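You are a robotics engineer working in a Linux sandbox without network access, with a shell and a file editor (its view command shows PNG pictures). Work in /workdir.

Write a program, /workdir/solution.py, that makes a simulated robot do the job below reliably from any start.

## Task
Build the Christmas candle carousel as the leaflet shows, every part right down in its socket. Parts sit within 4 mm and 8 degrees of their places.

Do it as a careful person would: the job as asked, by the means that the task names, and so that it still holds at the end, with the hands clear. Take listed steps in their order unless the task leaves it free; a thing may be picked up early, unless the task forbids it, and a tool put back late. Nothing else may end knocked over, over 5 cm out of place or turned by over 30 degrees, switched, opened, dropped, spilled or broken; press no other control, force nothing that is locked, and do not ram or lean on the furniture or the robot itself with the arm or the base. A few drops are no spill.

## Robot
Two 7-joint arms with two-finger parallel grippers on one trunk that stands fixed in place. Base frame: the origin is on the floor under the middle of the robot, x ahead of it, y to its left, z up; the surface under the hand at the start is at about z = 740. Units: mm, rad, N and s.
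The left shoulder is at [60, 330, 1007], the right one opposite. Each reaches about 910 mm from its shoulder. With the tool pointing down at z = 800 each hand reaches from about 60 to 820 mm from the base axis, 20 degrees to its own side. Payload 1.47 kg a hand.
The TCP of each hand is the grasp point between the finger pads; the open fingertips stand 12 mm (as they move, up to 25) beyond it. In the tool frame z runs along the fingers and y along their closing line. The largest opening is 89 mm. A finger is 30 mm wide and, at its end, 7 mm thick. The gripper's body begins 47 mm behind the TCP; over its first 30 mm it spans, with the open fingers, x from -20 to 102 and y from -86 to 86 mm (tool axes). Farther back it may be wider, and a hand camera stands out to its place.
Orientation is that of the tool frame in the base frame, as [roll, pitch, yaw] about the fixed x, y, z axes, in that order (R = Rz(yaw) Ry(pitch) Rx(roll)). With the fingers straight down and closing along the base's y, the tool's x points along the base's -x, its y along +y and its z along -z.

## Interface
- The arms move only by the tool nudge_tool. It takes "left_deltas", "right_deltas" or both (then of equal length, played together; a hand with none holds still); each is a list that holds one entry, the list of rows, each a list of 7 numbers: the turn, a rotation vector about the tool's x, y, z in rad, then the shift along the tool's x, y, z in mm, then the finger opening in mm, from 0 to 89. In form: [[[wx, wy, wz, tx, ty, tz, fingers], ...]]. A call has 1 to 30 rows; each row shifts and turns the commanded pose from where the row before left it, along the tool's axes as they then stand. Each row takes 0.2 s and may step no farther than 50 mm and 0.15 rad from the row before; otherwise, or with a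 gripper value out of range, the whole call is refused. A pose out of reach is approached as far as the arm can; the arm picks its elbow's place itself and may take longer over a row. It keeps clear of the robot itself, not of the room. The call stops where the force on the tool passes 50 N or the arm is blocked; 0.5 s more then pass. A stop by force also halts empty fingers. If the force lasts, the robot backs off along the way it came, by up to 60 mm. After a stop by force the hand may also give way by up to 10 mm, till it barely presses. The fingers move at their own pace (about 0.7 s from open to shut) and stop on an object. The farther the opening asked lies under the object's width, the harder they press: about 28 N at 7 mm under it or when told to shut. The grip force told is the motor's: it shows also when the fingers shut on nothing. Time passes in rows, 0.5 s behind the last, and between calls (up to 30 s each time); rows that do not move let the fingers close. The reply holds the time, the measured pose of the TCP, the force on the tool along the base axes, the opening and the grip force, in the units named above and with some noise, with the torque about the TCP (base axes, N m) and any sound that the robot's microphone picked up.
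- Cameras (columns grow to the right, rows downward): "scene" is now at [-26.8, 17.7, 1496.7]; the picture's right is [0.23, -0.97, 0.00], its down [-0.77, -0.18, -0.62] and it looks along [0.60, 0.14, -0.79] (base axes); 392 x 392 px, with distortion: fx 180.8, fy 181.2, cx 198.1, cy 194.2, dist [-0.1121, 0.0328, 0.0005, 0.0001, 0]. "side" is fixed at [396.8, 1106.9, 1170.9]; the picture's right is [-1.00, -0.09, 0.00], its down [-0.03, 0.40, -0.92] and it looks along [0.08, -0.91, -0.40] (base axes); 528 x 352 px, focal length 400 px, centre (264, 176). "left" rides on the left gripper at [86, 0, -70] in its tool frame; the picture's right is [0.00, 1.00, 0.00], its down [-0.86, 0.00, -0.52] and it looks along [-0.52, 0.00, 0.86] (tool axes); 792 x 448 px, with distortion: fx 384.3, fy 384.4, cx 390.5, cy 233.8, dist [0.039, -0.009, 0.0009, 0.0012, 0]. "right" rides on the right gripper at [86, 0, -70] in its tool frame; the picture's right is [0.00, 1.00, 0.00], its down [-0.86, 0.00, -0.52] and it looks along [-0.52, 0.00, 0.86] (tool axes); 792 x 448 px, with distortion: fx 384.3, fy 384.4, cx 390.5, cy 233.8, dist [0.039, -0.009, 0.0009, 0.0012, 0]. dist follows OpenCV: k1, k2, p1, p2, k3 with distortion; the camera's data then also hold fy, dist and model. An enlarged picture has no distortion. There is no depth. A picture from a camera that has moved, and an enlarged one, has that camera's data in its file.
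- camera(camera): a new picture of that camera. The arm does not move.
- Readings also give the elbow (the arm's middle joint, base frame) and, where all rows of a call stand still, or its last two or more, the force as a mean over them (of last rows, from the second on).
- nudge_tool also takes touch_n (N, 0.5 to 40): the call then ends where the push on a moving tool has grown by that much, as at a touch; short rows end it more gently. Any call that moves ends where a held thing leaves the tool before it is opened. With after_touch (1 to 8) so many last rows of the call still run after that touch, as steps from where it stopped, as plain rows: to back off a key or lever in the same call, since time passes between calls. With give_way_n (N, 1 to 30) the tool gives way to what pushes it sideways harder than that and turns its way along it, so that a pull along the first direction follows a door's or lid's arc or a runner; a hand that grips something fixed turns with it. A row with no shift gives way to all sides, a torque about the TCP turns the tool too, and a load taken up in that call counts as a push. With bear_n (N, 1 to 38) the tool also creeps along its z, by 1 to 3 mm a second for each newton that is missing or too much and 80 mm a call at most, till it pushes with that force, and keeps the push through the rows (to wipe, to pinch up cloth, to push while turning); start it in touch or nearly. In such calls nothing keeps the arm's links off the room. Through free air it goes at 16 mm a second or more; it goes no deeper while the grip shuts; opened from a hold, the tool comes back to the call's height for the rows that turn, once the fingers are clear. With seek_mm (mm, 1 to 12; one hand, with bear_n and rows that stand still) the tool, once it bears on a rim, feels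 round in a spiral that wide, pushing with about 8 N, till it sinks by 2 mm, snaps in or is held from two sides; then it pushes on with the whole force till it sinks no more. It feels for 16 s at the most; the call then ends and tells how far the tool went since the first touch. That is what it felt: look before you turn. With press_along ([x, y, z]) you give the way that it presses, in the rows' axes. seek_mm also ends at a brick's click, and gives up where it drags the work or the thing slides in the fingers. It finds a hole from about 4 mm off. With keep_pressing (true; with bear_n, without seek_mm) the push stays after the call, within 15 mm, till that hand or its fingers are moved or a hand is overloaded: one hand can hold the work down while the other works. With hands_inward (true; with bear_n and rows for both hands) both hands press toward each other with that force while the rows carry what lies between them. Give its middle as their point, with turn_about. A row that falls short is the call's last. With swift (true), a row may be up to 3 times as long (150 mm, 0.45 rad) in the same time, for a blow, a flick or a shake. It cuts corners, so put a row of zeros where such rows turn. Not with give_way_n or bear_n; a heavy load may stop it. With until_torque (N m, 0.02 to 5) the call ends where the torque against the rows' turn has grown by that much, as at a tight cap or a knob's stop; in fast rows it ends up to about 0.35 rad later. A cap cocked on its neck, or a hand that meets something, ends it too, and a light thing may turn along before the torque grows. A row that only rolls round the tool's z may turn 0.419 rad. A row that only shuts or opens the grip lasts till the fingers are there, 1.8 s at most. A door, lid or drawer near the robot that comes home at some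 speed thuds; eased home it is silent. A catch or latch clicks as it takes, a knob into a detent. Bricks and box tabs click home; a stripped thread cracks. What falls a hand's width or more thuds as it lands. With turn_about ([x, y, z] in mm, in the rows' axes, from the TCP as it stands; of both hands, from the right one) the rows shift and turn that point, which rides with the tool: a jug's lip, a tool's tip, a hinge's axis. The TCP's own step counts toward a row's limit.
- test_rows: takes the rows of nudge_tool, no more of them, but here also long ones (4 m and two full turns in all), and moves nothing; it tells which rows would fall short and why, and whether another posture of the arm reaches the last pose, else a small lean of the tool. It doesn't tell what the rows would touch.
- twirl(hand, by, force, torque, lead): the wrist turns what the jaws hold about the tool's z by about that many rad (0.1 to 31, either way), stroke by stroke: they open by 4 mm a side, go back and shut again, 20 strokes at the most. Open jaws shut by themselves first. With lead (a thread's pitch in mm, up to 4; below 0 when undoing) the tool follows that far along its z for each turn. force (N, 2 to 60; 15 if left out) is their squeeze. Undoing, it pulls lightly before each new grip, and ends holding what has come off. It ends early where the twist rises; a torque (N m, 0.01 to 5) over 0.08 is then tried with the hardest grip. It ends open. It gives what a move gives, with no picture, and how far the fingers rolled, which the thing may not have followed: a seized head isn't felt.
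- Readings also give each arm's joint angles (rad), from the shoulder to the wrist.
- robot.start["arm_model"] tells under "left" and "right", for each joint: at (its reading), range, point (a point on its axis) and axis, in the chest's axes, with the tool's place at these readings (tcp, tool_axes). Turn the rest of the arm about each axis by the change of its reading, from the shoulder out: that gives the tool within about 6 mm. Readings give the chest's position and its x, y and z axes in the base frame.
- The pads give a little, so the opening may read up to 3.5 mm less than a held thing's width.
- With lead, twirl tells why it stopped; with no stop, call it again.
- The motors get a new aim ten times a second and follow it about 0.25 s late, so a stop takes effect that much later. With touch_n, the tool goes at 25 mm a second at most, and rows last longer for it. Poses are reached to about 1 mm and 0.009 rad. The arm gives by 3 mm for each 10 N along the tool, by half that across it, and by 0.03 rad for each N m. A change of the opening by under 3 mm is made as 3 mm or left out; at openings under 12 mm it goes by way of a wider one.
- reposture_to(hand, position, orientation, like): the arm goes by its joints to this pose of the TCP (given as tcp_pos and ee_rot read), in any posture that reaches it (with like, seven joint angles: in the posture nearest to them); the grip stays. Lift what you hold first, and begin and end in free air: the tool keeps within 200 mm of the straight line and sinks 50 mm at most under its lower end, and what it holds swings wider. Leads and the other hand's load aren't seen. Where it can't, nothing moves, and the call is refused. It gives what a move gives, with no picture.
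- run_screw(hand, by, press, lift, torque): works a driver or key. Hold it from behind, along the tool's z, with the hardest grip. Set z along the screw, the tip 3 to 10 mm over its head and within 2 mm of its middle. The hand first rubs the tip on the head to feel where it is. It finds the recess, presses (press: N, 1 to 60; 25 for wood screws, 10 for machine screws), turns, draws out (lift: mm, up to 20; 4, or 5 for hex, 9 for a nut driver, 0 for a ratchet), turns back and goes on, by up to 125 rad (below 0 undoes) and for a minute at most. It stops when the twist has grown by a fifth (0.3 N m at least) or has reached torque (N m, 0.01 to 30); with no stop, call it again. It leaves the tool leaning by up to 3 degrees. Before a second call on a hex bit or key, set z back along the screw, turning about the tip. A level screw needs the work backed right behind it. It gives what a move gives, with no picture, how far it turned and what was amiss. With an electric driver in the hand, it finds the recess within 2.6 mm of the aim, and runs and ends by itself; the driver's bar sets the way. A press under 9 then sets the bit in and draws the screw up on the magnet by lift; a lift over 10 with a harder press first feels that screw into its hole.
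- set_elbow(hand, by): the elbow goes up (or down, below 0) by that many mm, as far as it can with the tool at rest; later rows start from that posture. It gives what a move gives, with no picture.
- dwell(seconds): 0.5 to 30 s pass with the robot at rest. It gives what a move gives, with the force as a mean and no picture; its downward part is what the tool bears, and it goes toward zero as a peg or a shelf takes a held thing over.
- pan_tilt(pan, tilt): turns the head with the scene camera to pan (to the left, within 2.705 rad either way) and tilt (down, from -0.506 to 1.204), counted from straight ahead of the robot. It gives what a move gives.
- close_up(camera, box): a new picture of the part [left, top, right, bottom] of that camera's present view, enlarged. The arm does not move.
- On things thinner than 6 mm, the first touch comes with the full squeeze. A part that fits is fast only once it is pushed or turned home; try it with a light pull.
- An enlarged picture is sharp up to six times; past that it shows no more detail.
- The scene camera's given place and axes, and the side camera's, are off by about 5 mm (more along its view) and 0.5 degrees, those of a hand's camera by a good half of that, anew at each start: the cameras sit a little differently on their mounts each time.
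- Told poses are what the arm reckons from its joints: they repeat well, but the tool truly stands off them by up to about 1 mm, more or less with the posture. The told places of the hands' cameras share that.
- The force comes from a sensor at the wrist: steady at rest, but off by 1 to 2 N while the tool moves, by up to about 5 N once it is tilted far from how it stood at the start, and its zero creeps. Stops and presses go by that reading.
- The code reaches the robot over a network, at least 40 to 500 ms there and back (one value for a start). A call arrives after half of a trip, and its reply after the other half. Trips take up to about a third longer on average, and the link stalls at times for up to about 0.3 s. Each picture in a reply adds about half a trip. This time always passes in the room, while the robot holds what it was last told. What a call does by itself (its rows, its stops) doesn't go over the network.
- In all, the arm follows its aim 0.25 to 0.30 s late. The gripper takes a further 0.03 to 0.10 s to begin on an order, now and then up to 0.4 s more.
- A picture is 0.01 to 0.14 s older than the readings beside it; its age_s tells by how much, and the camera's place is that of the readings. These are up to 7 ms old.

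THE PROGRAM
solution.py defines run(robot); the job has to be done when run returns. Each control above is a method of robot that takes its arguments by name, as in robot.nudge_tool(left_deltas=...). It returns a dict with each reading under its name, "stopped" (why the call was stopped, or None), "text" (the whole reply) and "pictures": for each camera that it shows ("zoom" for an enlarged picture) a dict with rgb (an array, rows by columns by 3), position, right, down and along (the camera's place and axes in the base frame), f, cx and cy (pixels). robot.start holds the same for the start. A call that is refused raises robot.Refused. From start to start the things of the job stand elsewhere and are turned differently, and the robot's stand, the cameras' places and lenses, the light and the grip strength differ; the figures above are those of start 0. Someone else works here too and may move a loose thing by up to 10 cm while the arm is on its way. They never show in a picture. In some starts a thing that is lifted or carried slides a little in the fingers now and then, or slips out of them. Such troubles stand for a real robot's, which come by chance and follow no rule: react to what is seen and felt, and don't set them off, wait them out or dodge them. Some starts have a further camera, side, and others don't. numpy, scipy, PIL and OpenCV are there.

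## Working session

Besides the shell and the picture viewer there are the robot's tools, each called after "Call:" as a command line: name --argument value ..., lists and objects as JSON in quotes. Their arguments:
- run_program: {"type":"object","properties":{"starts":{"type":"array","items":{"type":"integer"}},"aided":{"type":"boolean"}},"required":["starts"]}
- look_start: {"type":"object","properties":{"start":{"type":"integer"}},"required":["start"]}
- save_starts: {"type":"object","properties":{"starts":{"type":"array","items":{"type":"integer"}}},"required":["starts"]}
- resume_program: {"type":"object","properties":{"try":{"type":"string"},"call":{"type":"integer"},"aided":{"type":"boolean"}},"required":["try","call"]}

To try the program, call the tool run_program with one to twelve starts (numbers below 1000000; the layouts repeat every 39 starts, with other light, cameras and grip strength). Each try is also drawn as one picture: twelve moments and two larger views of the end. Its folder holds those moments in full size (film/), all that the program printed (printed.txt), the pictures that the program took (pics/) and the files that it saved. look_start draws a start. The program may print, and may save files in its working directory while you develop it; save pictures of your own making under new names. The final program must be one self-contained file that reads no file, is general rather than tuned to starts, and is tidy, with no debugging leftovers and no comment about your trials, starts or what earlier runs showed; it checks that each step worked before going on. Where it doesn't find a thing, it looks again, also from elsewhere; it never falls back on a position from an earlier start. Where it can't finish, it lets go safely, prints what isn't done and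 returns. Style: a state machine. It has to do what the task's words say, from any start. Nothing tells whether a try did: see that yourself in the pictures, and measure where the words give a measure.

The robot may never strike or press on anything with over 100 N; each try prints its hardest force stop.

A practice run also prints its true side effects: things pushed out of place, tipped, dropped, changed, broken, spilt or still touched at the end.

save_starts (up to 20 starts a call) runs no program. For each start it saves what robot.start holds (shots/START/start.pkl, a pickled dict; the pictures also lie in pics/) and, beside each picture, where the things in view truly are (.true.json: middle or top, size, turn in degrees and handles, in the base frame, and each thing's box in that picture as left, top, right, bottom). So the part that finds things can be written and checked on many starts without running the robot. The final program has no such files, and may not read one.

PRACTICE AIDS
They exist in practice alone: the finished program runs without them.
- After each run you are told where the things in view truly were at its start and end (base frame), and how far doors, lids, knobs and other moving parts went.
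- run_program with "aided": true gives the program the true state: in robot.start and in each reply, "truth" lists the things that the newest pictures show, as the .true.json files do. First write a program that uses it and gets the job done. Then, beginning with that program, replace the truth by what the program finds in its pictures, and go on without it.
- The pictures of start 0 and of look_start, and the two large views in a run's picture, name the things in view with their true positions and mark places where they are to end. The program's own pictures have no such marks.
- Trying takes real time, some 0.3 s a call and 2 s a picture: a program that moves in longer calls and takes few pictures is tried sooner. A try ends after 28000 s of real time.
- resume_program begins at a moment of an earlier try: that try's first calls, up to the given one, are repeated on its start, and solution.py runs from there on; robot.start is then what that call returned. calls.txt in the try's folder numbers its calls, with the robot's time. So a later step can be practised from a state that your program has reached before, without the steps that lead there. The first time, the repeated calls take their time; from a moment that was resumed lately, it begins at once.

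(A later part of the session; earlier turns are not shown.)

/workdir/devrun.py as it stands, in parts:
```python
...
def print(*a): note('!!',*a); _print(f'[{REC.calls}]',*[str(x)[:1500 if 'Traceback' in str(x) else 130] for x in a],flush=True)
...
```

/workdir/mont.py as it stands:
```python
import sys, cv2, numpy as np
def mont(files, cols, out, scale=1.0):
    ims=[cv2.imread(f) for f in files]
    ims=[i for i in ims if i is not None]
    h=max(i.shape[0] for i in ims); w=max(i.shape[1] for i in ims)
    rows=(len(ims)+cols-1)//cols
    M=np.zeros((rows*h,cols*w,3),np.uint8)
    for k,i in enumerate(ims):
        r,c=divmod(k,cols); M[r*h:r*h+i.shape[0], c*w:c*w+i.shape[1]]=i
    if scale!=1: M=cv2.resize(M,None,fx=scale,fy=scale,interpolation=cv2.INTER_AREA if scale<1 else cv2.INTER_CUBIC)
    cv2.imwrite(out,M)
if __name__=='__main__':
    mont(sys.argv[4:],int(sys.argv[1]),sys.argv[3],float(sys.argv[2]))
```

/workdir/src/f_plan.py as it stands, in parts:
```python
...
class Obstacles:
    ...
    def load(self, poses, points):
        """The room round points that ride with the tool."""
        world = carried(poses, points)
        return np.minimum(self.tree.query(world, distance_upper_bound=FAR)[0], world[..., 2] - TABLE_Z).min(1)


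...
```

```bash
cd /workdir && cat src/e_find.py
```

```text
# ---------------------------------------------------------------- finding things on the table

TABLE_Z = 740.0
ON_TABLE = (0.01, 0.01, 1.0, 20.0, 20.0, 1.0)


class Chart:
    """The views laid over one another as seen from above, at any height over the table."""

    CELL = 2.5
    CORNER = np.array([100.0, -800.0])
    SHAPE = (720, 440)

    def __init__(self, views, known=(), table=None):
        self.views = views
        self.pictures = [view.materials.copy() for view in views]
        self.levels = {}
        self.off_table = np.zeros(self.SHAPE, bool)
        if table is not None:
            corners = np.round((table - self.CORNER) / self.CELL).astype(np.int32)
            self.off_table = cv2.polylines(cv2.fillConvexPoly(np.ones(self.SHAPE), corners, 0), [corners], True, 0, 16) > 0
        for view, picture in zip(views, self.pictures):
            picture[view.cover(view.screens)] = 255
        self.leave_out(known)

    def leave_out(self, bodies):
        for view, picture in zip(self.views, self.pictures):
            picture[view.cover(bodies)] = 255
        self.levels.clear()

    def place(self, cells):
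        return self.CORNER + self.CELL * np.asarray(cells, float)

    def warp(self, view, picture, height):
        to_world = np.array([[self.CELL, 0, self.CORNER[0]], [0, self.CELL, self.CORNER[1]],
                             [0, 0, TABLE_Z + height], [0, 0, 1]])
        K = np.array([[view.f, 0, view.centre[0]], [0, view.f, view.centre[1]], [0, 0, 1]])
        H = K @ inv(view.T)[:3] @ to_world
        flat_view = cv2.warpPerspective(picture, H, self.SHAPE[::-1], flags=cv2.INTER_NEAREST | cv2.WARP_INVERSE_MAP,
                                        borderValue=255)
        rows, columns = np.ogrid[:self.SHAPE[0], :self.SHAPE[1]]
        flat_view[H[2, 0] * columns + H[2, 1] * rows + H[2, 2] < 20] = 255
        return flat_view

    def level(self, height):
        """For each material, the share of the views that show it in each cell."""
        if height not in self.levels:
            stack = np.array([self.warp(v, p, height) for v, p in zip(self.views, self.pictures)])
            stack[:, self.off_table] = 255
            seen = np.maximum(np.sum(stack != 255, 0), 1)
            self.levels[height] = [(np.sum(stack == m, 0) / seen).astype(np.float32) for m in range(DARK)]
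        return self.levels[height]

    def table(self):
        """The table top's outline."""
        green = cv2.morphologyEx((self.level(0)[TABLE] > 0.6).astype(np.uint8), cv2.MORPH_OPEN, np.ones((7, 7)))
        outlines, _ = cv2.findContours(green, cv2.RETR_EXTERNAL, cv2.CHAIN_APPROX_SIMPLE)
        largest = max(map(cv2.contourArea, outlines))
        corners = np.vstack([o[:, 0] for o in outlines if cv2.contourArea(o) > 0.03 * largest])
        return cv2.convexHull(self.place(corners).astype(np.float32))[:, 0]

    def matches(self, mesh, rest, height, period, count):
        """The best places (score, pose) for a mesh that rests so, judged at this height."""
        points, face = mesh.surface(1.5)
        points, material = apply(rest, points), mesh.material[face]
        order = np.argsort(points[:, 2])
        order = order[points[order, 2] < height + 25]
        points, material = points[order], material[order]
        middle = (points.max(0) + points.min(0)) / 2 * [1, 1, 0]
        extent = np.linalg.norm((points - middle)[:, :2], axis=1).max()
        half = int(extent / self.CELL) + 5
        shares = self.level(height)
        best, best_yaw = np.full(self.SHAPE, -1, np.float32), np.zeros(self.SHAPE, np.float32)
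        for yaw in np.linspace(0, period, int(period * extent / 9) + 1, endpoint=False):
            cells = np.round(((points - middle) @ rot(Z * yaw).T)[:, :2] / self.CELL).astype(int) + half
            plan = np.zeros((2 * half + 1,) * 2, np.uint8)
            plan[cells[:, 1], cells[:, 0]] = material
            rim = (cv2.dilate(plan, np.ones((7, 7))) > 0) & (cv2.dilate(plan, np.ones((3, 3))) == 0)
            areas = np.bincount(plan.ravel(), minlength=DARK)[:DARK] * (np.arange(DARK) != TABLE)
            weights = np.sqrt(areas) / np.sqrt(areas).sum()
            score = 0
            for m in np.nonzero(areas > 0.03 * areas.sum())[0]:
                kernel = (plan == m) * weights[m] / areas[m] - (m == areas.argmax()) * 0.7 * rim / rim.sum()
                score = score + cv2.filter2D(shares[m], -1, kernel.astype(np.float32))
            best_yaw[score > best] = yaw
            best = np.maximum(best, score)
        found = []
        for _ in range(count):
            row, column = np.unravel_index(best.argmax(), self.SHAPE)
            pose = flat(*self.place((column, row)), TABLE_Z, best_yaw[row, column]) @ frame(-middle) @ rest
            found.append((float(best[row, column]), pose))
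            cv2.circle(best, (int(column), int(row)), 7, -1, -1)
        return found

    def best_lean(self, pose):
        """A leaning turntable turned and shifted to where its disc and its shaft show in their colours."""
        points, face = TURNTABLE.mesh.surface(6)
        material = TURNTABLE.mesh.material[face]
        points, material = points[material != RED], material[material != RED]
        weight = 1 / np.bincount(material)[material]
        disc = apply(pose, (0, 0, 27))
        poses = np.array([shifted(turned(pose, Z * yaw, disc), (x, y, 0)) for yaw in np.arange(0, 2 * PI, 0.07)
                          for x in range(-6, 7, 3) for y in range(-6, 7, 3)])
        world = points @ poses[:, :3, :3].transpose(0, 2, 1) + poses[:, None, :3, 3]
        score = np.zeros(len(poses))
        for view, picture in zip(self.views, self.pictures):
            if view.inside(view.project(disc)):
                u, v = np.moveaxis(np.clip(np.round(view.project(world)).astype(int), 0, view.size - 1), -1, 0)
                score += (picture[v, u] == material) @ weight
        return poses[score.argmax()]


def likeness(mesh, pose, views, others=()):
    """The share of the mesh's visible surface that shows in its own colours, and how much of it is seen."""
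    points, face = mesh.surface(3 if mesh.radius < 100 else 6)
    points, normals, material = apply(pose, points), mesh.normal[face] @ pose[:3, :3].T, mesh.material[face]
    agree, total = 0, 0
    for view in views:
        seen = apply(inv(view.T), points)
        facing = np.sum(normals * unit(view.T[:3, 3] - points), 1) > 0.4
        k = np.nonzero(facing & (material != DARK) & (seen[:, 2] > 20) & view.inside(view.pixels(seen)))[0]
        k = k[~view.hidden(seen[k], [(mesh, pose), *others, *view.screens])]
        u, v = np.round(view.pixels(seen[k])).astype(int).T
        agree, total = agree + np.sum(view.materials[v, u] == material[k]), total + len(k)
    return agree / max(total, 1), total / len(points)


def sighting(view, mesh, pose, others, reach):
    """The mesh's edges in a view whose camera may still be off, or None if it does not show well."""
    start = slide_to_edges(view, mesh, pose, (0, 0, 0, 20, 20, 1), reach, others)
    fit = fit_pose(mesh, start, [view], (0.02, 0.02, 0.05, reach, reach, 4), 0.4 * reach, others)
    return fit.matches[0] if fit.share > 0.65 and fit.points > 50 else None


def finger_sighting(view):
    bare = copy.copy(view)
    bare.screens = [block_behind_fingers(view)]
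    match = sighting(bare, finger_mesh(view.gap, pieces=3), view.tool, [], 5)
    return match and (view, *match[1:])


def block_behind_fingers(view):
    tip = fingertip(view.gap)
    return Mesh(block((-16, 16), (-70, 70), (tip - 45, tip - 28), DARK)), view.tool


def adjust_cameras(bodies, views):
    """Corrects the cameras' mounts so that all views agree on the fingers and on the bodies (mesh, pose).

    Each view may itself be off a little, as the told poses are. Returns the bodies' poses.
    """
    spread = []

    def unknown(turn, shift):
        spread.append(np.r_[np.broadcast_to(turn, 3), np.broadcast_to(shift, 3)])
        return len(spread) - 1

    starts = [frame((*pose[:2, 3], TABLE_Z), rot(swing(pose[:3, 2], Z)) @ pose[:3, :3]) for _, pose in bodies]
    of_body = [unknown((0.003, 0.003, 1), (30, 30, 0.3)) for _ in bodies]
    of_camera = {view.camera: unknown(0.006, 2.5) for view in views}
    of_fingers = {view.camera: unknown(0.004, 0.25) for view in views}
    sightings = []
    for view in views:
        c, j = of_camera[view.camera], unknown(0.001, 0.5)
        sightings.append((finger_sighting(view), view.tool, of_fingers[view.camera], unknown(1e-4, 0.1), c))
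        for k, (mesh, pose) in enumerate(bodies):
            sightings.append((sighting(view, mesh, pose, bodies[:k] + bodies[k + 1:], 10), starts[k], of_body[k], j, c))
    spread = np.array(spread)
    x = np.zeros_like(spread)

    def motion(k):
        return frame(x[k, 3:], rot(x[k, :3]))

    for scale in (20, 10, 5, 2, 1, 0.7, 0.7, 0.7):
        information, pull = np.diag(1 / spread.ravel() ** 2), -(x / spread ** 2).ravel()
        for match, start, k, j, c in sightings:
            if match:
                view, points, normal, target, clear, _ = match
                T = inv(view.told @ motion(j) @ motion(c)) @ start @ motion(k)
                seen = apply(T, points)
                miss, slope = edge_misses(view, seen, normal, target)
                of_eye = -np.c_[np.cross(seen, slope), slope]
                J = np.c_[np.cross(points, slope @ T[:3, :3]), slope @ T[:3, :3], of_eye, of_eye]
                weight = clear / (1 + (miss / scale) ** 2) ** 2 / 2
                columns = (6 * np.array([[k], [j], [c]]) + np.arange(6)).ravel()
                information[np.ix_(columns, columns)] += J.T @ (J * weight[:, None])
                pull[columns] += J.T @ (miss * weight)
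        x += np.linalg.solve(information, pull).reshape(-1, 6)
    for camera, c in of_camera.items():
        camera.correction = motion(c)
    return [start @ motion(k) for start, k in zip(starts, of_body)]


def edge_strength(view, mesh, pose, others):
    _, _, points, directions = contour(view, mesh, pose, others, count=200)
    if len(points) == 0:
        return 0.0
    uv, normal = edge_normals(view, pose, points, directions)
    step = max(1.0, 0.8 * view.scale_at(pose[:3, 3]))
    change = view.sample(uv + step * normal, round(step)) - view.sample(uv - step * normal, round(step))
    return np.minimum(np.linalg.norm(change, axis=1), 0.15).mean()


def best_spin(kind, pose, views, others):
    """The pose turned about its own axis to where its rings or holes meet the pictures' edges."""
    poses = [pose @ flat(0, 0, 0, a) for a in np.arange(-kind.period / 2, kind.period / 2, 0.085)]
    return max(poses, key=lambda T: sum(edge_strength(view, kind.mesh, T, others) for view in views))


def locate(kind, pose, views, others, spread, reach, pivot=None):
    """Fits a thing near this pose in the views that show it best. Returns the fit and its likeness."""
    amounts = [likeness(kind.mesh, pose, [view], others)[1] for view in views]
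    best = [views[k] for k in np.argsort(amounts)[::-1][:3] if amounts[k] > max(0.4 * max(amounts), 0.02)]
    if not best:
        return Fit(pose), 0.0
    start = slide_to_edges(best[0], kind.mesh, pose, spread, reach, others)
    if kind in (HUB, TURNTABLE):
        starts = [start]
        if kind is TURNTABLE:
            starts += [turned(T, tilt * heading(k * PI / 3), apply(T, 12 * Z))
                       for T, tilt in ((pose, 0.07), (start, 0.04)) for k in range(6)]
        fits = [fit_pose(kind.mesh, T, best, spread, 4, others, pivot, pose) for T in starts]
        start = pose = best_spin(kind, max(fits, key=lambda fit: fit.share).pose, best, others)
    fits = [fit_pose(kind.mesh, T, best, spread, width, others, pivot, pose)
            for T, width in ((pose, 2.5), (start, 0.6 * reach + 1))]
    fit = max(fits, key=lambda fit: fit.share)
    return fit, likeness(kind.mesh, fit.pose, best, others)[0]


def nearest_fit(kind, seat, pose):
    """The seat turned about its axis as near to the pose as the part's shape allows."""
    yaw = bearing_of((inv(seat) @ pose)[:3, 0])
    return seat @ flat(0, 0, 0, yaw - wrap(yaw, kind.period) if kind in (CROSS, VANE) else yaw)


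def misfit(kind, seat, pose):
    """How far a part is from sitting in a seat, in mm and rad."""
    error = inv(nearest_fit(kind, seat, pose)) @ pose
    return norm(error[:3, 3]), norm(rotvec(error[:3, :3]))


class Thing:
    """A thing on the table; a part that is built in also knows its holder and which seat of it it has."""

    def __init__(self, kind, pose):
        self.kind, self.pose = kind, pose
        self.holder, self.seat = None, None

    def __str__(self):
        return f'{self.kind.name} at {self.middle.round().astype(int).tolist()}'

    @property
    def spread(self):
        """How far its pose may be off, by the way in which it stands."""
        if self.holder and self.kind not in (TURNTABLE, HUB):
            return 0.04, 0.04, 0.05, 0.6, 0.6, 3
        standing = self.pose[2, 2] > 0.998 and self.pose[2, 3] < TABLE_Z + 3 and self.kind is not TURNTABLE
        return (0.005, 0.005, 0.2, 8, 8, 0.8) if standing else (0.04, 0.04, 0.2, 8, 8, 1)

    @property
    def pivot(self):
        return 0 * Z if self.holder else self.kind.mesh.middle

    @property
    def body(self):
        return self.kind.mesh, self.pose

    @property
    def middle(self):
        return apply(self.pose, self.kind.mesh.middle)

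    def points(self, spacing=4):
        return apply(self.pose, self.kind.mesh.surface(spacing)[0])


class Scene:
    """Everything that is known to stand on the table."""

    KINDS = (LEAFLET, BASE, TURNTABLE, CROSS, POST_RACK, VANE_RACK, POST, CANDLE, STAND, HUB, VANE, TREE)

    def __init__(self):
        self.things = []
        self.table = None

    def all(self, kind):
        return [thing for thing in self.things if thing.kind is kind]

    def one(self, kind):
        return next(iter(self.all(kind)), None)

    def missing(self):
        return [kind for kind in self.KINDS if len(self.all(kind)) < kind.count]

    def bodies(self, *without):
        return [thing.body for thing in self.things if thing not in without]

    def cloud(self, *without):
        return np.vstack([np.zeros((1, 3))] + [thing.points(12 if thing.kind is LEAFLET else 4)
                                               for thing in self.things if thing not in without])

    def riders(self, holder):
        return [rider for thing in self.things if thing.holder is holder for rider in (thing, *self.riders(thing))]

    def move(self, thing, pose):
        """Gives a thing a new pose; what is built into it goes along."""
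        motion = pose @ inv(thing.pose)
        for rider in self.riders(thing):
            rider.pose = motion @ rider.pose
        thing.pose = pose

    def loose(self, kind):
        return [thing for thing in self.all(kind) if thing.seat is None]

    def wanting(self):
        """How many parts of each kind are still to be built in, in the leaflet's order."""
        counts = {kind: kind.count - sum(thing.seat is not None for thing in self.all(kind)) for kind in SEATS}
        return {kind: count for kind, count in counts.items() if count}

    def free_seats(self, kind):
        """The poses of the seats for this kind that are still empty, by their numbers."""
        holder = self.one(SEATS[kind].holder) if kind in SEATS else None
        if not holder or not (holder.holder or holder.kind is BASE):
            return {}
        taken = [thing.seat for thing in self.all(kind)]
        return {k: holder.pose @ pose for k, pose in enumerate(SEATS[kind].poses) if k not in taken}

    def assign(self, thing):
        """Notes the seat in which a part sits, if it does."""
        thing.holder, thing.seat = None, None
        for k, seat in self.free_seats(thing.kind).items():
            distance, angle = misfit(thing.kind, seat, thing.pose)
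            if distance < 3.2 and angle < 0.11:
                thing.holder, thing.seat = self.one(SEATS[thing.kind].holder), k

    def on_table(self, point):
        """How far this point lies inside the table's outline."""
        return cv2.pointPolygonTest(self.table, (float(point[0]), float(point[1])), True)

    def is_new(self, kind, pose):
        middle = apply(pose, kind.mesh.middle)
        return self.on_table(middle) > -5 and all(norm(thing.middle - middle) > 12 for thing in self.things)

    def rack_of(self, thing):
        """The rack in which a part stands, if it does."""
        return next((rack for rack in self.things for kind, slot in rack.kind.slots
                     if kind is thing.kind and norm((rack.pose @ slot - thing.pose)[:3, 3]) < 10), None)

    def review(self, views, *held):
        """Looks for each thing where it was, and forgets it if it is no longer there."""
        for thing in sorted(self.things, key=lambda thing: self.KINDS.index(thing.kind)):
            others = self.bodies(thing)
            if thing in self.things and thing not in held and likeness(*thing.body, views, others)[1] > 0.1:
                fit, alike = locate(thing.kind, thing.pose, views, others, thing.spread, 5, thing.pivot)
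                (fit.share < 0.7 or alike < 0.7) and note('   review', thing, (fit.pose - thing.pose)[:3, 3].round(1), round(fit.share, 2), round(alike, 2))  # DBG
                if min(fit.share, alike) > (0.7 if thing.kind in SEATS and thing.seat is None else 0.55):
                    self.move(thing, fit.pose)
                    if thing.seat is None or thing.kind is not TREE:
                        self.assign(thing)
                elif thing.seat is None or fit.share + alike < 0.7:
                    gone = [thing, *self.riders(thing)]
                    self.things = [other for other in self.things if other not in gone]

    def search(self, views):
        """Adds the missing things that the views show."""
        chart = Chart(views, self.bodies(), self.table)
        for kind in self.missing():
            slots = [rack.pose @ slot for rack in self.things for held, slot in rack.kind.slots if held is kind]
            self.take_best(kind, [*self.free_seats(kind).values(), *slots], views, chart, (0.03, 0.03, 0.03, 2, 2, 1), 3)
            for rest, height in kind.rests:
                wanted = kind.count - len(self.all(kind))
                if wanted:
                    upright = rest[2, 2] > 0.999
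                    matches = chart.matches(kind.mesh, rest, height, kind.period if upright else 2 * PI, wanted + 2)
                    poses = [pose for score, pose in matches if score > 0.3]
                    if kind is TURNTABLE and not upright:
                        poses = [chart.best_lean(pose) for pose in poses[:2]]
                    if kind is LEAFLET:
                        poses = [pose if pose[0, 0] > 0 else pose @ flat(193, 0, 0, PI) for pose in poses]
                    loose = kind is TURNTABLE or not upright
                    self.take_best(kind, poses, views, chart, (0.06, 0.06, 0.3, 8, 8, 2) if loose else ON_TABLE,
                                   25 if kind is LEAFLET else 8)

    def take_best(self, kind, poses, views, chart, spread, reach):
        found = []
        for pose in poses:
            if self.is_new(kind, pose) and likeness(kind.mesh, pose, views, self.bodies())[0] > 0.35:
                fit, alike = locate(kind, pose, views, self.bodies(), spread, reach)
                DBG > 1 and note('   ', kind.name, fit.pose[:3, 3].round(1), round(fit.share, 2), round(alike, 2), fit.points)  # DBG
                if fit.share > 0.5 and alike > 0.65 and fit.points > 15:
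                    found.append((fit.share + alike, fit.pose))
        for _, pose in sorted(found, key=lambda entry: -entry[0]):
            if kind in self.missing() and self.is_new(kind, pose):
                self.things.append(Thing(kind, pose))
                self.assign(self.things[-1])
                chart.leave_out([(kind.mesh, pose)])
```

```bash
cd /workdir && cat src/d_arm.py src/b_models.py
```

```text
# ---------------------------------------------------------------- the arms

class Trouble(Exception):
    """A step did not go as planned."""


class NoWay(Trouble):
    """A hand cannot be taken safely to a pose."""


class Kinematics:
    """Forward and inverse kinematics of one arm, for many poses at once."""

    def __init__(self, model, chest):
        self.at = np.array(model['at'])
        self.limits = np.array(model['range'])
        self.points = apply(chest, model['point'])
        self.axes = unit(np.array(model['axis']) @ chest[:3, :3].T)
        self.tool = chest @ frame(model['tcp'], Rotation.from_matrix(np.transpose(model['tool_axes'])).as_matrix())
        self.shoulder = self.points[1]

    def forward(self, q):
        """Tool rotation and position, and each joint's point and axis."""
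        R, p = np.tile(np.eye(3), (len(q), 1, 1)), np.zeros((len(q), 3))
        points, axes = [], []
        for k, (point, axis) in enumerate(zip(self.points, self.axes)):
            points.append(R @ point + p)
            axes.append(R @ axis)
            K = np.cross(np.eye(3), axis)
            a = (q[:, k] - self.at[k])[:, None, None]
            R = R @ (np.eye(3) + np.sin(a) * K + (1 - np.cos(a)) * (K @ K))
            p = points[-1] - R @ point
        return R @ self.tool[:3, :3], R @ self.tool[:3, 3] + p, np.stack(points, 1), np.stack(axes, 1)

    def poses(self, q):
        R, p, _, _ = self.forward(q)
        out = np.tile(np.eye(4), (len(q), 1, 1))
        out[:, :3, :3], out[:, :3, 3] = R, p
        return out

    def strain(self, q):
        """How awkward each posture is: near a joint's limit, stretched, or with the wrist straight."""
        spare = np.minimum(q - self.limits[:, 0], self.limits[:, 1] - q)
        return (np.sum(np.maximum(0, 1 - spare / 0.5) ** 2, 1) + 4 * np.maximum(0, 1.2 - q[:, 3]) ** 2
                + 6 * np.maximum(0, 0.35 - np.abs(q[:, 5])) + 0.03 * q[:, 6] ** 2 + 0.1 * q[:, 4] ** 2)

    def seed(self, poses):
        """An elbow-up posture near each pose."""
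        z = poses[:, :3, 2]
        out = poses[:, :3, 3] - 247 * z - self.shoulder
        azimuth = np.arctan2(out[:, 1], out[:, 0])
        q = np.tile([0, 0.4, 0, 1.6, 0, 1.2, 0], (len(poses), 1))
        q[:, 0] = azimuth * self.axes[0, 2]
        q[:, 5] -= 0.7 * (z[:, 0] * np.cos(azimuth) + z[:, 1] * np.sin(azimuth))
        R, _, _, axes = self.forward(q)
        x, wanted = R[:, :, 0], poses[:, :3, 0]
        q[:, 6] = np.arctan2(np.sum(np.cross(x, wanted) * axes[:, 6], 1), np.sum(x * wanted, 1))
        return q

    def solve(self, poses, start=None, rounds=22):
        """Joint angles for the poses, and for each whether it is reached with room to spare."""
        poses = np.asarray(poses)
        q = self.seed(poses) if start is None else np.array(start, float)
        low, high = self.limits[:, 0] + 0.1, self.limits[:, 1] - 0.1
        low[3] = 0.56
        for k in range(rounds + 1):
            R, p, points, axes = self.forward(q)
            miss = np.c_[(poses[:, :3, 3] - p) / 300, rotvec(poses[:, :3, :3] @ R.transpose(0, 2, 1))]
            if k == rounds:
                break
            J = np.concatenate([np.cross(axes, p[:, None] - points) / 300, axes], 2).transpose(0, 2, 1)
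            back = J.transpose(0, 2, 1) @ np.linalg.inv(J @ J.transpose(0, 2, 1) + 0.001 * np.eye(6))
            ease = -q * [0, 0, 0.5, 0, 0.1, 0, 0] * (k < rounds - 5)
            step = ease + (back @ (miss - (J @ ease[..., None])[..., 0])[..., None])[..., 0]
            q = np.clip(q + step / np.maximum(1, np.abs(step).max(1, keepdims=True) / 0.4), low, high)
        return q, np.linalg.norm(miss, axis=1) < 0.004


class Arm:
    """One arm with its gripper and camera."""

    def __init__(self, robot, side, readings):
        self.robot, self.side, self.readings = robot, side, readings
        start = robot.start
        chest = frame(start['chest position'], np.transpose(start['chest axes']))
        self.kinematics = Kinematics(start['arm_model'][side], chest)
        self.lens = start['pictures'][side]
        axes = Rotation.from_matrix(np.transpose([self.lens[name] for name in ('right', 'down', 'along')]))
        self.camera = Camera(inv(self.pose) @ frame(self.lens['position'], axes.as_matrix()))
        self.aim = self.pose
        self.opening = float(self.reading('finger_gap'))
        self.other = None
        self.parked = None
        self.held, self.hold, self.width = None, None, 0.0
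        self.mishaps = []

    def reading(self, name):
        return self.readings[f'{self.side}_{name}']

    @property
    def pose(self):
        return frame(self.reading('tcp_pos'), Rotation.from_euler('xyz', self.reading('ee_rot')).as_matrix())

    @property
    def joints(self):
        return np.array(self.reading('joint angles'))

    @property
    def force(self):
        return np.array(self.reading('force'))

    @property
    def gap(self):
        return self.reading('finger_gap')

    @property
    def mount(self):
        return self.camera.mount @ self.camera.correction

    def take(self, reply):
        self.readings.update(reply)
        if self.held:
            self.held.pose = self.pose @ self.hold
            if self.gap < self.width - 3.5:
                lost, self.held, self.aim = self.held, None, self.pose
                raise Trouble(f'the {lost.kind.name} has slipped from the {self.side} hand')
        return reply['stopped']

    def off(self, pose):
        """How far the tool stands from a pose, in mm and rad."""
        error = inv(self.pose) @ pose
        return norm(error[:3, 3]), norm(rotvec(error[:3, :3]))

    def move(self, *poses, step=40.0, turn=0.12, opening=None, still=0, **options):
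        """Goes through the poses on straight lines. Returns why it was stopped, or None."""
        if opening is not None:
            self.opening = float(np.clip(opening, 0, 89))
        rows = []
        for pose in poses:
            way = pose[:3, 3] - self.aim[:3, 3]
            twist = rotvec(self.aim[:3, :3].T @ pose[:3, :3])
            n = max(1, int(np.ceil(max(norm(way) / step, norm(twist) / turn))))
            for k in range(n):
                R = self.aim[:3, :3] @ rot(twist * k / n)
                rows.append([*(twist / n), *(R.T @ way / n), self.opening])
            self.aim = pose
        rows += [[0, 0, 0, 0, 0, 0, self.opening]] * still
        stopped = None
        while rows and not stopped:
            chunk, rows = np.array(rows[:30], float).tolist(), rows[30:]
            stopped = self.take(self.robot.nudge_tool(**{self.side + '_deltas': [chunk]}, **options))
        distance, angle = self.off(self.aim)
        if stopped or distance > 3 or angle > 0.025:
            self.aim = frame(self.pose[:3, 3], (self.pose if angle > 0.025 else self.aim)[:3, :3])
        return stopped

    def shift(self, by, **options):
        return self.move(shifted(self.aim, by), **options)

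    def grip(self, opening, still=2):
        return self.move(opening=opening, still=still)

    def settle(self, pose, point=(0, 0, 0), tolerance=0.3):
        """Brings a point of the tool frame closely to where it lies at this pose.

        The joints move in steps of up to a millimetre, so the tool comes down with slightly
        different tilts until one of them lands near enough.
        """
        goal, nominal = apply(pose, point), self.aim
        for attempt in range(14):
            here, askew = apply(self.pose, point), self.off(pose)[1] > 0.011
            miss = goal - here
            if norm(miss[:2]) < tolerance * (1 + 0.06 * attempt) and abs(miss[2]) < 1 and not askew:
                break
            nominal = turned(nominal, askew * rotvec(pose[:3, :3] @ self.pose[:3, :3].T), here)
            nominal = shifted(nominal, miss * (1 if norm(miss) > 1.2 else 0.4))
            aim = turned(nominal, 0.0025 * heading(2.4 * attempt), goal)
            stopped = self.move(shifted(aim, 3 * Z), aim, step=12)
            if stopped:
                raise Trouble(f'the {self.side} hand was stopped: {stopped}')
        note('   settle', attempt, miss.round(2), round(self.off(pose)[1], 4))  # DBG

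    def seek(self, direction, force, width):
        """Bears on a rim and feels round for the hole."""
        along = (direction @ self.aim[:3, :3]).tolist()
        return self.move(still=3, bear_n=force, seek_mm=width, press_along=along)

    def reposture(self, pose, joints):
        """Goes to a pose by the joints, so that the elbow ends where it is meant to."""
        stopped = self.take(self.robot.reposture_to(
            hand=self.side, position=pose[:3, 3].tolist(), like=[float(a) for a in joints],
            orientation=Rotation.from_matrix(pose[:3, :3]).as_euler('xyz').tolist()))
        self.aim = pose if self.off(pose)[0] < 2.5 else self.pose
        return stopped

    def weight(self):
        self.move(still=4)
        return -self.reading('mean force')[2]

    def photo(self, points=None, border=12, load=()):
        """A picture from the hand camera, enlarged on these points; the load's bodies only hide things in it."""
        height, width = self.lens['rgb'].shape[:2]
        low, high = np.zeros(2), np.array([width, height], float)
        if points is not None:
            seen = apply(inv(self.pose @ self.mount), points)
            uv = self.lens['f'] * seen[:, :2] / np.maximum(seen[:, 2:], 20) + [self.lens['cx'], self.lens['cy']]
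            a, b = np.clip(uv.min(0) - border, low, high), np.clip(uv.max(0) + border, low, high)
            half = high / 2 * max(((b - a) / high).max(), 0.18)
            middle = np.clip((a + b) / 2, half, high - half)
            low, high = middle - half, middle + half
        picture = self.robot.close_up(camera=self.side, box=[int(round(c)) for c in (*low, *high)])['pictures']['zoom']
        return View(picture, self.camera, self.pose, self.gap, load)


def tool_axes(azimuth, lean=0.0, roll=0.0):
    """Fingers down with the camera toward the azimuth, then leaning so that they point that way."""
    return rot(Z * azimuth) @ rot(-Y * lean) @ rot(X * roll) @ np.diag([1.0, -1.0, -1.0])


# ---------------------------------------------------------------- the parts (mm, in their own axes)

TABLE, WOOD, RED, BROWN, BRASS, WHITE, FIR, DARK = range(8)

SOCKET_RADIUS, CUP_RADIUS, RING_RADIUS, HOLE_RADIUS = 69.0, 85.0, 31.0, 21.0
SHAFT_TOP = 185.0
BLADE = frame((0, 0, 5.75), rot(X * np.radians(28)))


def square(x, y, half):
    return [(x - half, y - half), (x + half, y - half), (x + half, y + half), (x - half, y + half)]


def base_mesh():
    socket = [(11, 20), (11, 32.7), (10, 33.7), (4.15, 33.7), (4.15, 21)]
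    cup = [(13.5, 20), (13.5, 20.7), (9.9, 20.7), (9.9, 36), (8.25, 36), (7.6, 35), (7.6, 21)]
    return Mesh(lathe([(0, 0), (100, 0), (100, 16.8), (97, 20), (0, 20)], BROWN, n=64),
                lathe([(8, 20), (8, 42), (4.2, 42), (2.6, 40), (2.6, 21)], BRASS, n=24),
                *[lathe(socket, RED, at, n=24) for at in ring_of(SOCKET_RADIUS, 4, PI / 4)],
                *[lathe(cup, BRASS, at, n=24) for at in ring_of(CUP_RADIUS, 4)])


def turntable_mesh():
    ring = [(14.05, 30), (14.05, 36.4), (12.4, 36.4), (12.0, 35.6), (12.0, 30)]
    return Mesh(lathe([(0, 0), (1.7, 0), (2.4, 0.8), (2.4, 24)], BRASS, n=12),
                lathe([(0, 24), (48, 24), (48, 29.2), (47.2, 30), (0, 30)], WHITE, n=48),
                lathe([(6.9, 30), (6.9, 58.5), (5, 60.7), (0, 60.7)], WOOD, n=24),
                lathe([(2.35, 60.7), (2.35, 184.2), (1.6, 185), (0, 185)], BRASS, n=16),
                *[lathe(ring, RED, at) for at in ring_of(RING_RADIUS, 3)])


def tree_mesh():
    crown = [(8.8, 10.3), (13.45, 13.2), (13.45, 17.1), (9.8, 25.5), (11.45, 26.3), (11.45, 30.3),
             (8, 39), (9, 41.3), (9, 43.7), (0.75, 59), (0, 59)]
    return Mesh(lathe([(0, 0), (11.1, 0), (11.1, 8.3), (8.8, 10.3)], WOOD, n=24), lathe(crown, FIR, n=24))


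def post_mesh():
    half = [(0, 0), (2.8, 0), (4, 1.2), (4, 12), (8, 12), (8, 20), (5.5, 24.2), (7.85, 29), (5.9, 34.5),
            (6.95, 50), (7.35, 67)]
    return Mesh(lathe(half + [(r, 134 - z) for r, z in half[-2::-1]], WOOD, n=20))


def cross_mesh():
    def boss(hole, radius, at=(0, 0)):
        return lathe([(hole, 12), (hole, 0), (radius, 0), (radius, 12), (hole, 12)], RED, at, n=24)

    arms = [block((11, 60), (-8, 8), (0.1, 11.9), RED, flat(0, 0, 0, PI / 4 + k * PI / 2)) for k in range(4)]
    return Mesh(boss(2.8, 15), *arms, *[boss(4.35, 12.5, at) for at in ring_of(SOCKET_RADIUS, 4, PI / 4)])


def candle_mesh():
    return Mesh(lathe([(0, 0), (6, 0), (6.9, 1), (6.9, 66.9), (4, 70), (0, 70)], RED, n=20),
                lathe([(0.6, 70), (0.6, 77), (0, 77)], WHITE, n=6))


def hub_mesh():
    holes = [patch(square(HOLE_RADIUS, 0, 3.12), 20.02, DARK, flat(0, 0, 0, k * PI / 3)) for k in range(6)]
    return Mesh(lathe([(0, 0), (28, 0), (28, 20), (0, 20)], WOOD, n=48), *holes)


def vane_mesh():
    half = [(30, 11.05), (84.4, 22), (91.4, 21.1), (96.7, 17.3), (99.45, 12.4), (100.15, 7.5)]
    return Mesh(block((-3.03, 3.03), (-3.03, 3.03), (-13.5, 0), WOOD),
                block((-3.65, 33.8), (-3.95, 3.95), (0, 11.65), WOOD),
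                prism([(x, -y) for x, y in half] + half[::-1], -0.95, 0.95, WOOD, BLADE),
                patch([(80.1, -17), (87.1, -18), (87.1, 18), (80.1, 17)], 0.98, RED, BLADE))


def post_rack_mesh():
    return Mesh(block((-90.3, 90.3), (-42.7, 42.7), (0, 18), WOOD))


def vane_rack_mesh():
    return Mesh(block((-90.4, 90.4), (-25.4, 25.4), (0, 22), WOOD))


def stand_mesh():
    return Mesh(block((-37.7, 37.7), (-37.7, 37.7), (0, 24), WOOD))


def leaflet_mesh():
    board = frame((0, 0, 1), rot(-Y * np.radians(60)))
    return Mesh(block((0, 193), (-210, 210), (0, 2), WHITE), block((0, 297), (-210, 210), (-3, 1), WHITE, board))


def fingertip(gap):
    """How far the fingertips stand beyond the TCP at this opening."""
    return float(np.sqrt(54.9 ** 2 - (gap / 2 - 9) ** 2)) - 29.9


def finger_boxes(gap):
    """One finger's pad, blade, backing, pivot and link, then the other's, as (x, y, z) spans in the tool frame."""
    tip, inner = fingertip(gap) - 0.4, gap / 2
    one = [((-14.3, 14.3), (inner, inner + 2), (tip - 37, tip - 1.2)),
           ((-15, 15), (inner + 2, inner + 7.1), (tip - 37, tip)),
           ((-10, 10), (inner + 7.1, inner + 13.3), (tip - 37, tip - 12.3)),
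           ((-15, 15), (inner, inner + 22), (tip - 56, tip - 35)),
           ((-15, 15), (inner, 55 + 0.36 * gap), (-75, tip - 54))]
    return one + [(xs, (-ys[1], -ys[0]), zs) for xs, ys, zs in one]


def finger_mesh(gap, grow=0.0, pieces=5):
    return Mesh(*[block(*np.add(spans, (-grow, grow)), DARK)
                  for k, spans in enumerate(finger_boxes(gap)) if k % 5 < pieces])


class Kind:
    """A kind of thing: its shape, how many there are, and the ways in which it may stand or lie.

    period is the turn about its own z that leaves it the same (0 if any does). Each rest is a
    rotation and the height at which the thing is best seen from above when it rests so.
    """

    def __init__(self, name, mesh, count, period, rests, slots=()):
        self.name, self.mesh, self.count, self.period, self.slots = name, mesh, count, period, slots
        self.rests = [(self.resting(Rotation.from_euler('xyz', (roll, pitch, 0), degrees=True).as_matrix()), height)
                      for roll, pitch, height in rests]

    def resting(self, R):
        return frame((0, 0, -np.min(self.mesh.V @ R[2])), R)


TREE = Kind('tree', tree_mesh(), 3, 0, [(0, 0, 20), (0, 99, 15)])
POST = Kind('post', post_mesh(), 4, 0, [(0, 90, 10)])
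CANDLE = Kind('candle', candle_mesh(), 4, 0, [(0, 0, 20), (0, 90, 10)])
VANE = Kind('vane', vane_mesh(), 6, 2 * PI, [(-30, 10, 10), (152, 0, 10)])
CROSS = Kind('cross', cross_mesh(), 1, PI / 2, [(0, 0, 10)])
HUB = Kind('hub', hub_mesh(), 1, PI / 3, [(0, 0, 20)])
TURNTABLE = Kind('turntable', turntable_mesh(), 1, 2 * PI / 3, [(0, 0, 30), (0, 26.6, 25), (0, 106.4, 40)])
BASE = Kind('base', base_mesh(), 1, PI / 2, [(0, 0, 20)])
POST_RACK = Kind('post rack', post_rack_mesh(), 1, PI, [(0, 0, 20)],
                 [(kind, frame((x, y, z))) for kind, z in ((POST, 7), (CANDLE, 5))
                  for x in (-69, -23, 23, 69) for y in (-24, 24)])
VANE_RACK = Kind('vane rack', vane_rack_mesh(), 1, PI, [(0, 0, 20)],
                 [(VANE, flat(x, 18 * side, 22.2, side * PI / 2)) for x in (-64, 0, 64) for side in (-1, 1)])
STAND = Kind('stand', stand_mesh(), 1, PI / 2, [(0, 0, 20)])
LEAFLET = Kind('leaflet', leaflet_mesh(), 1, 2 * PI, [(0, 0, 0)])


class Seats:
    """Where a kind of part goes: the kind that holds it, the poses in that one's axes, and how deep it goes in."""

    def __init__(self, holder, poses, depth):
        self.holder, self.poses, self.depth = holder, poses, depth


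SEATS = {
    TURNTABLE: Seats(BASE, [frame((0, 0, 20))], 22),
    TREE: Seats(TURNTABLE, [frame((*at, 30)) for at in ring_of(RING_RADIUS, 3)], 6.4),
    POST: Seats(BASE, [frame((*at, 21.7)) for at in ring_of(SOCKET_RADIUS, 4, PI / 4)], 12),
    CROSS: Seats(BASE, [frame((0, 0, 143.7))], 12),
    CANDLE: Seats(BASE, [frame((*at, 20)) for at in ring_of(CUP_RADIUS, 4)], 16),
    HUB: Seats(CROSS, [frame((0, 0, 47.3))], 14),
    VANE: Seats(HUB, [flat(0, 0, 0, k * PI / 3) @ frame((HOLE_RADIUS, 0, 20.1)) for k in range(6)], 13.5)}
```

```bash
cd /workdir && cat dev.py && cat rp.py && ls shots/0 shots/0/pics && python - <<'E'
import json,glob,numpy as np
for s in range(39):
    f=glob.glob(f'shots/{s}/pics/*scene.true.json')[0]
    d=json.load(open(f))
    if s==0: print(str(d)[:600])
E
```

```text
import glob,pickle,json,sys,os
for _f in sorted(glob.glob('/workdir/src/*.py')):
    if os.path.basename(_f)[0] in os.environ.get('SRC','abcdefghijklmnopqrstuvwxyz'):
        exec(compile(open(_f).read(),_f,'exec'))
DBG=int(os.environ.get('DBG',0))
def note(*a):
    if DBG: print(*a)
from mont import mont
np.set_printoptions(precision=2,suppress=True,linewidth=200)
def camT(c):
    R=np.array([c['right'],c['down'],c['along']],float).T; u,_,v=np.linalg.svd(R)
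    return frame(c['position'],u@v)
def toolT(st,h): return frame(st[h+'_tcp_pos'],Rotation.from_euler('xyz',st[h+'_ee_rot']).as_matrix())
def overlay(view,bodies,scale=1,found=True):
    im=cv2.resize(view.rgb[...,::-1],None,fx=scale,fy=scale,interpolation=cv2.INTER_CUBIC)
    for k,(m,T) in enumerate(bodies):
        _,_,p,d=contour(view,m,T,[b for j,b in enumerate(bodies) if j!=k],count=700)
        if not len(p): continue
        uv=view.project(apply(T,p))
        for u in uv: 
            x,y=np.round((u+.5)*scale-.5).astype(int); im[y,x]=(255,255,0)
    return im
def show(ims,cols,scale=1,out='/workdir/tmp/m.png'):
    fs=[]
    for k,im in enumerate(ims): cv2.imwrite(f'/workdir/tmp/r{k}.png',im); fs.append(f'/workdir/tmp/r{k}.png')
    mont(fs,cols,out,scale)
"""offline access to logged runs"""
from dev import *
import io,zlib
class Refused(Exception): pass
import __main__; __main__.Refused=Refused
KN={k.name:k for k in Scene.KINDS}
class Run:
    def __init__(s,*names):
        s.log={}; s.points=[]
        for n in names:
            first,log,pts,start=pickle.load(open(f'/workdir/runs/{n}/log.pkl','rb'))
            if first==0: s.start=start
            s.log={k:v for k,v in s.log.items() if k<=first}; s.log.update(enumerate(log,first+1)); s.points=[p for p in s.points if p[0]<first]+pts
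    def job(s,call,name='',robot=None):
        p=[p for p in s.points if p[0]<=call and p[1].startswith(name)][-1]
        class U(pickle.Unpickler):
            def persistent_load(_,p): return {'kind':lambda:KN[p[1]],'robot':lambda:robot,'state':lambda:State[p[1]],'class':lambda:globals()[p[1]],'blank':lambda:np.zeros(p[1],np.uint8)}[p[0]]()
        j=U(io.BytesIO(zlib.decompress(p[2]))).load(); j.at=p[:2]; [a.__dict__.setdefault('mishaps',[]) for a in j.arms]; return j
    def reply(s,c):
        r=dict(s.log[c][2]); r['pictures']={k:{**p,'rgb':cv2.imdecode(p['rgb'],1)} for k,p in r['pictures'].items()}; return r
    def shots(s,a=0,b=1e9): return [c for c in s.log if s.log[c][0]=='close_up' and a<=c<=b]
    def view(s,c,job=None):
        job=job or s.job(max(c,s.points[min(2,len(s.points)-1)][0])); side=s.log[c][1]['camera']; p=s.reply(c)['pictures']['zoom']
        k=c
        while isinstance(s.log[k][2],str) or side+'_tcp_pos' not in s.log[k][2]: k-=1
        r=s.log[k][2]; v=View(p,job.arms[side=='right'].camera,toolT(r,side),r[side+'_finger_gap']); v.side=side; v.call=c; return v
    def replay(s,call,name='',steps=1):
        run=s
        class Rb:
            Refused=KeyError; start=run.start if hasattr(run,'start') else None
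            def __getattr__(r,n):
                def f(**kw):
                    r.c+=1
                    if r.c not in run.log or run.log[r.c][0]!=n: raise SystemExit(f'diverged at {r.c}: {n}')
                    return run.reply(r.c)
                return f
        rb=Rb(); j=s.job(call,name,rb); rb.c=j.at[0]; st=State[j.at[1]]
        try:
            for _ in range(steps): print(rb.c,st.name); st=j.step(st)
        except SystemExit as e: print(e)
        return j,st
def up(im): return cv2.rotate(im,cv2.ROTATE_180)
if __name__=='__main__':
    R=Run(*sys.argv[1].split(',')); ims=[]
    for c in map(int,sys.argv[4:]):
        im=up(R.view(c).rgb[...,::-1]); cv2.putText(im,str(c),(5,18),0,0.55,(0,255,255),2); ims.append(im)
    show(ims,int(sys.argv[2]),float(sys.argv[3]))
shots/0:
pics
start.pkl

shots/0/pics:
000_left.json
000_left.png
000_left.true.json
000_right.json
000_right.png
000_right.true.json
000_scene.json
000_scene.png
000_scene.true.json
000_side.json
000_side.png
000_side.true.json
{'time_s': 0.0, 'things': [{'name': 'carousel base', 'centre': [559.0, 158.0, 761.0], 'size': [200.0, 200.0, 42.0], 'yaw': -78.0, 'tilt': 0, 'foot_top_z': [740.0, 782.0], 'box': [177, 174, 216, 208]}, {'name': 'carousel post', 'centre': [654.0, 509.0, 814.0], 'size': [16.0, 16.0, 134.0], 'yaw': -74.0, 'tilt': 0, 'foot_top_z': [747.0, 881.0], 'box': [139, 160, 144, 168]}, {'name': 'small red candle', 'centre': [608.0, 496.0, 783.0], 'size': [14.0, 14.0, 77.0], 'yaw': -74.0, 'tilt': 0, 'foot_top_z': [745.0, 822.0], 'box': [138, 165, 142, 175]}, {'name': 'carousel post', 'centre': [666.0, 464.0, 
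```

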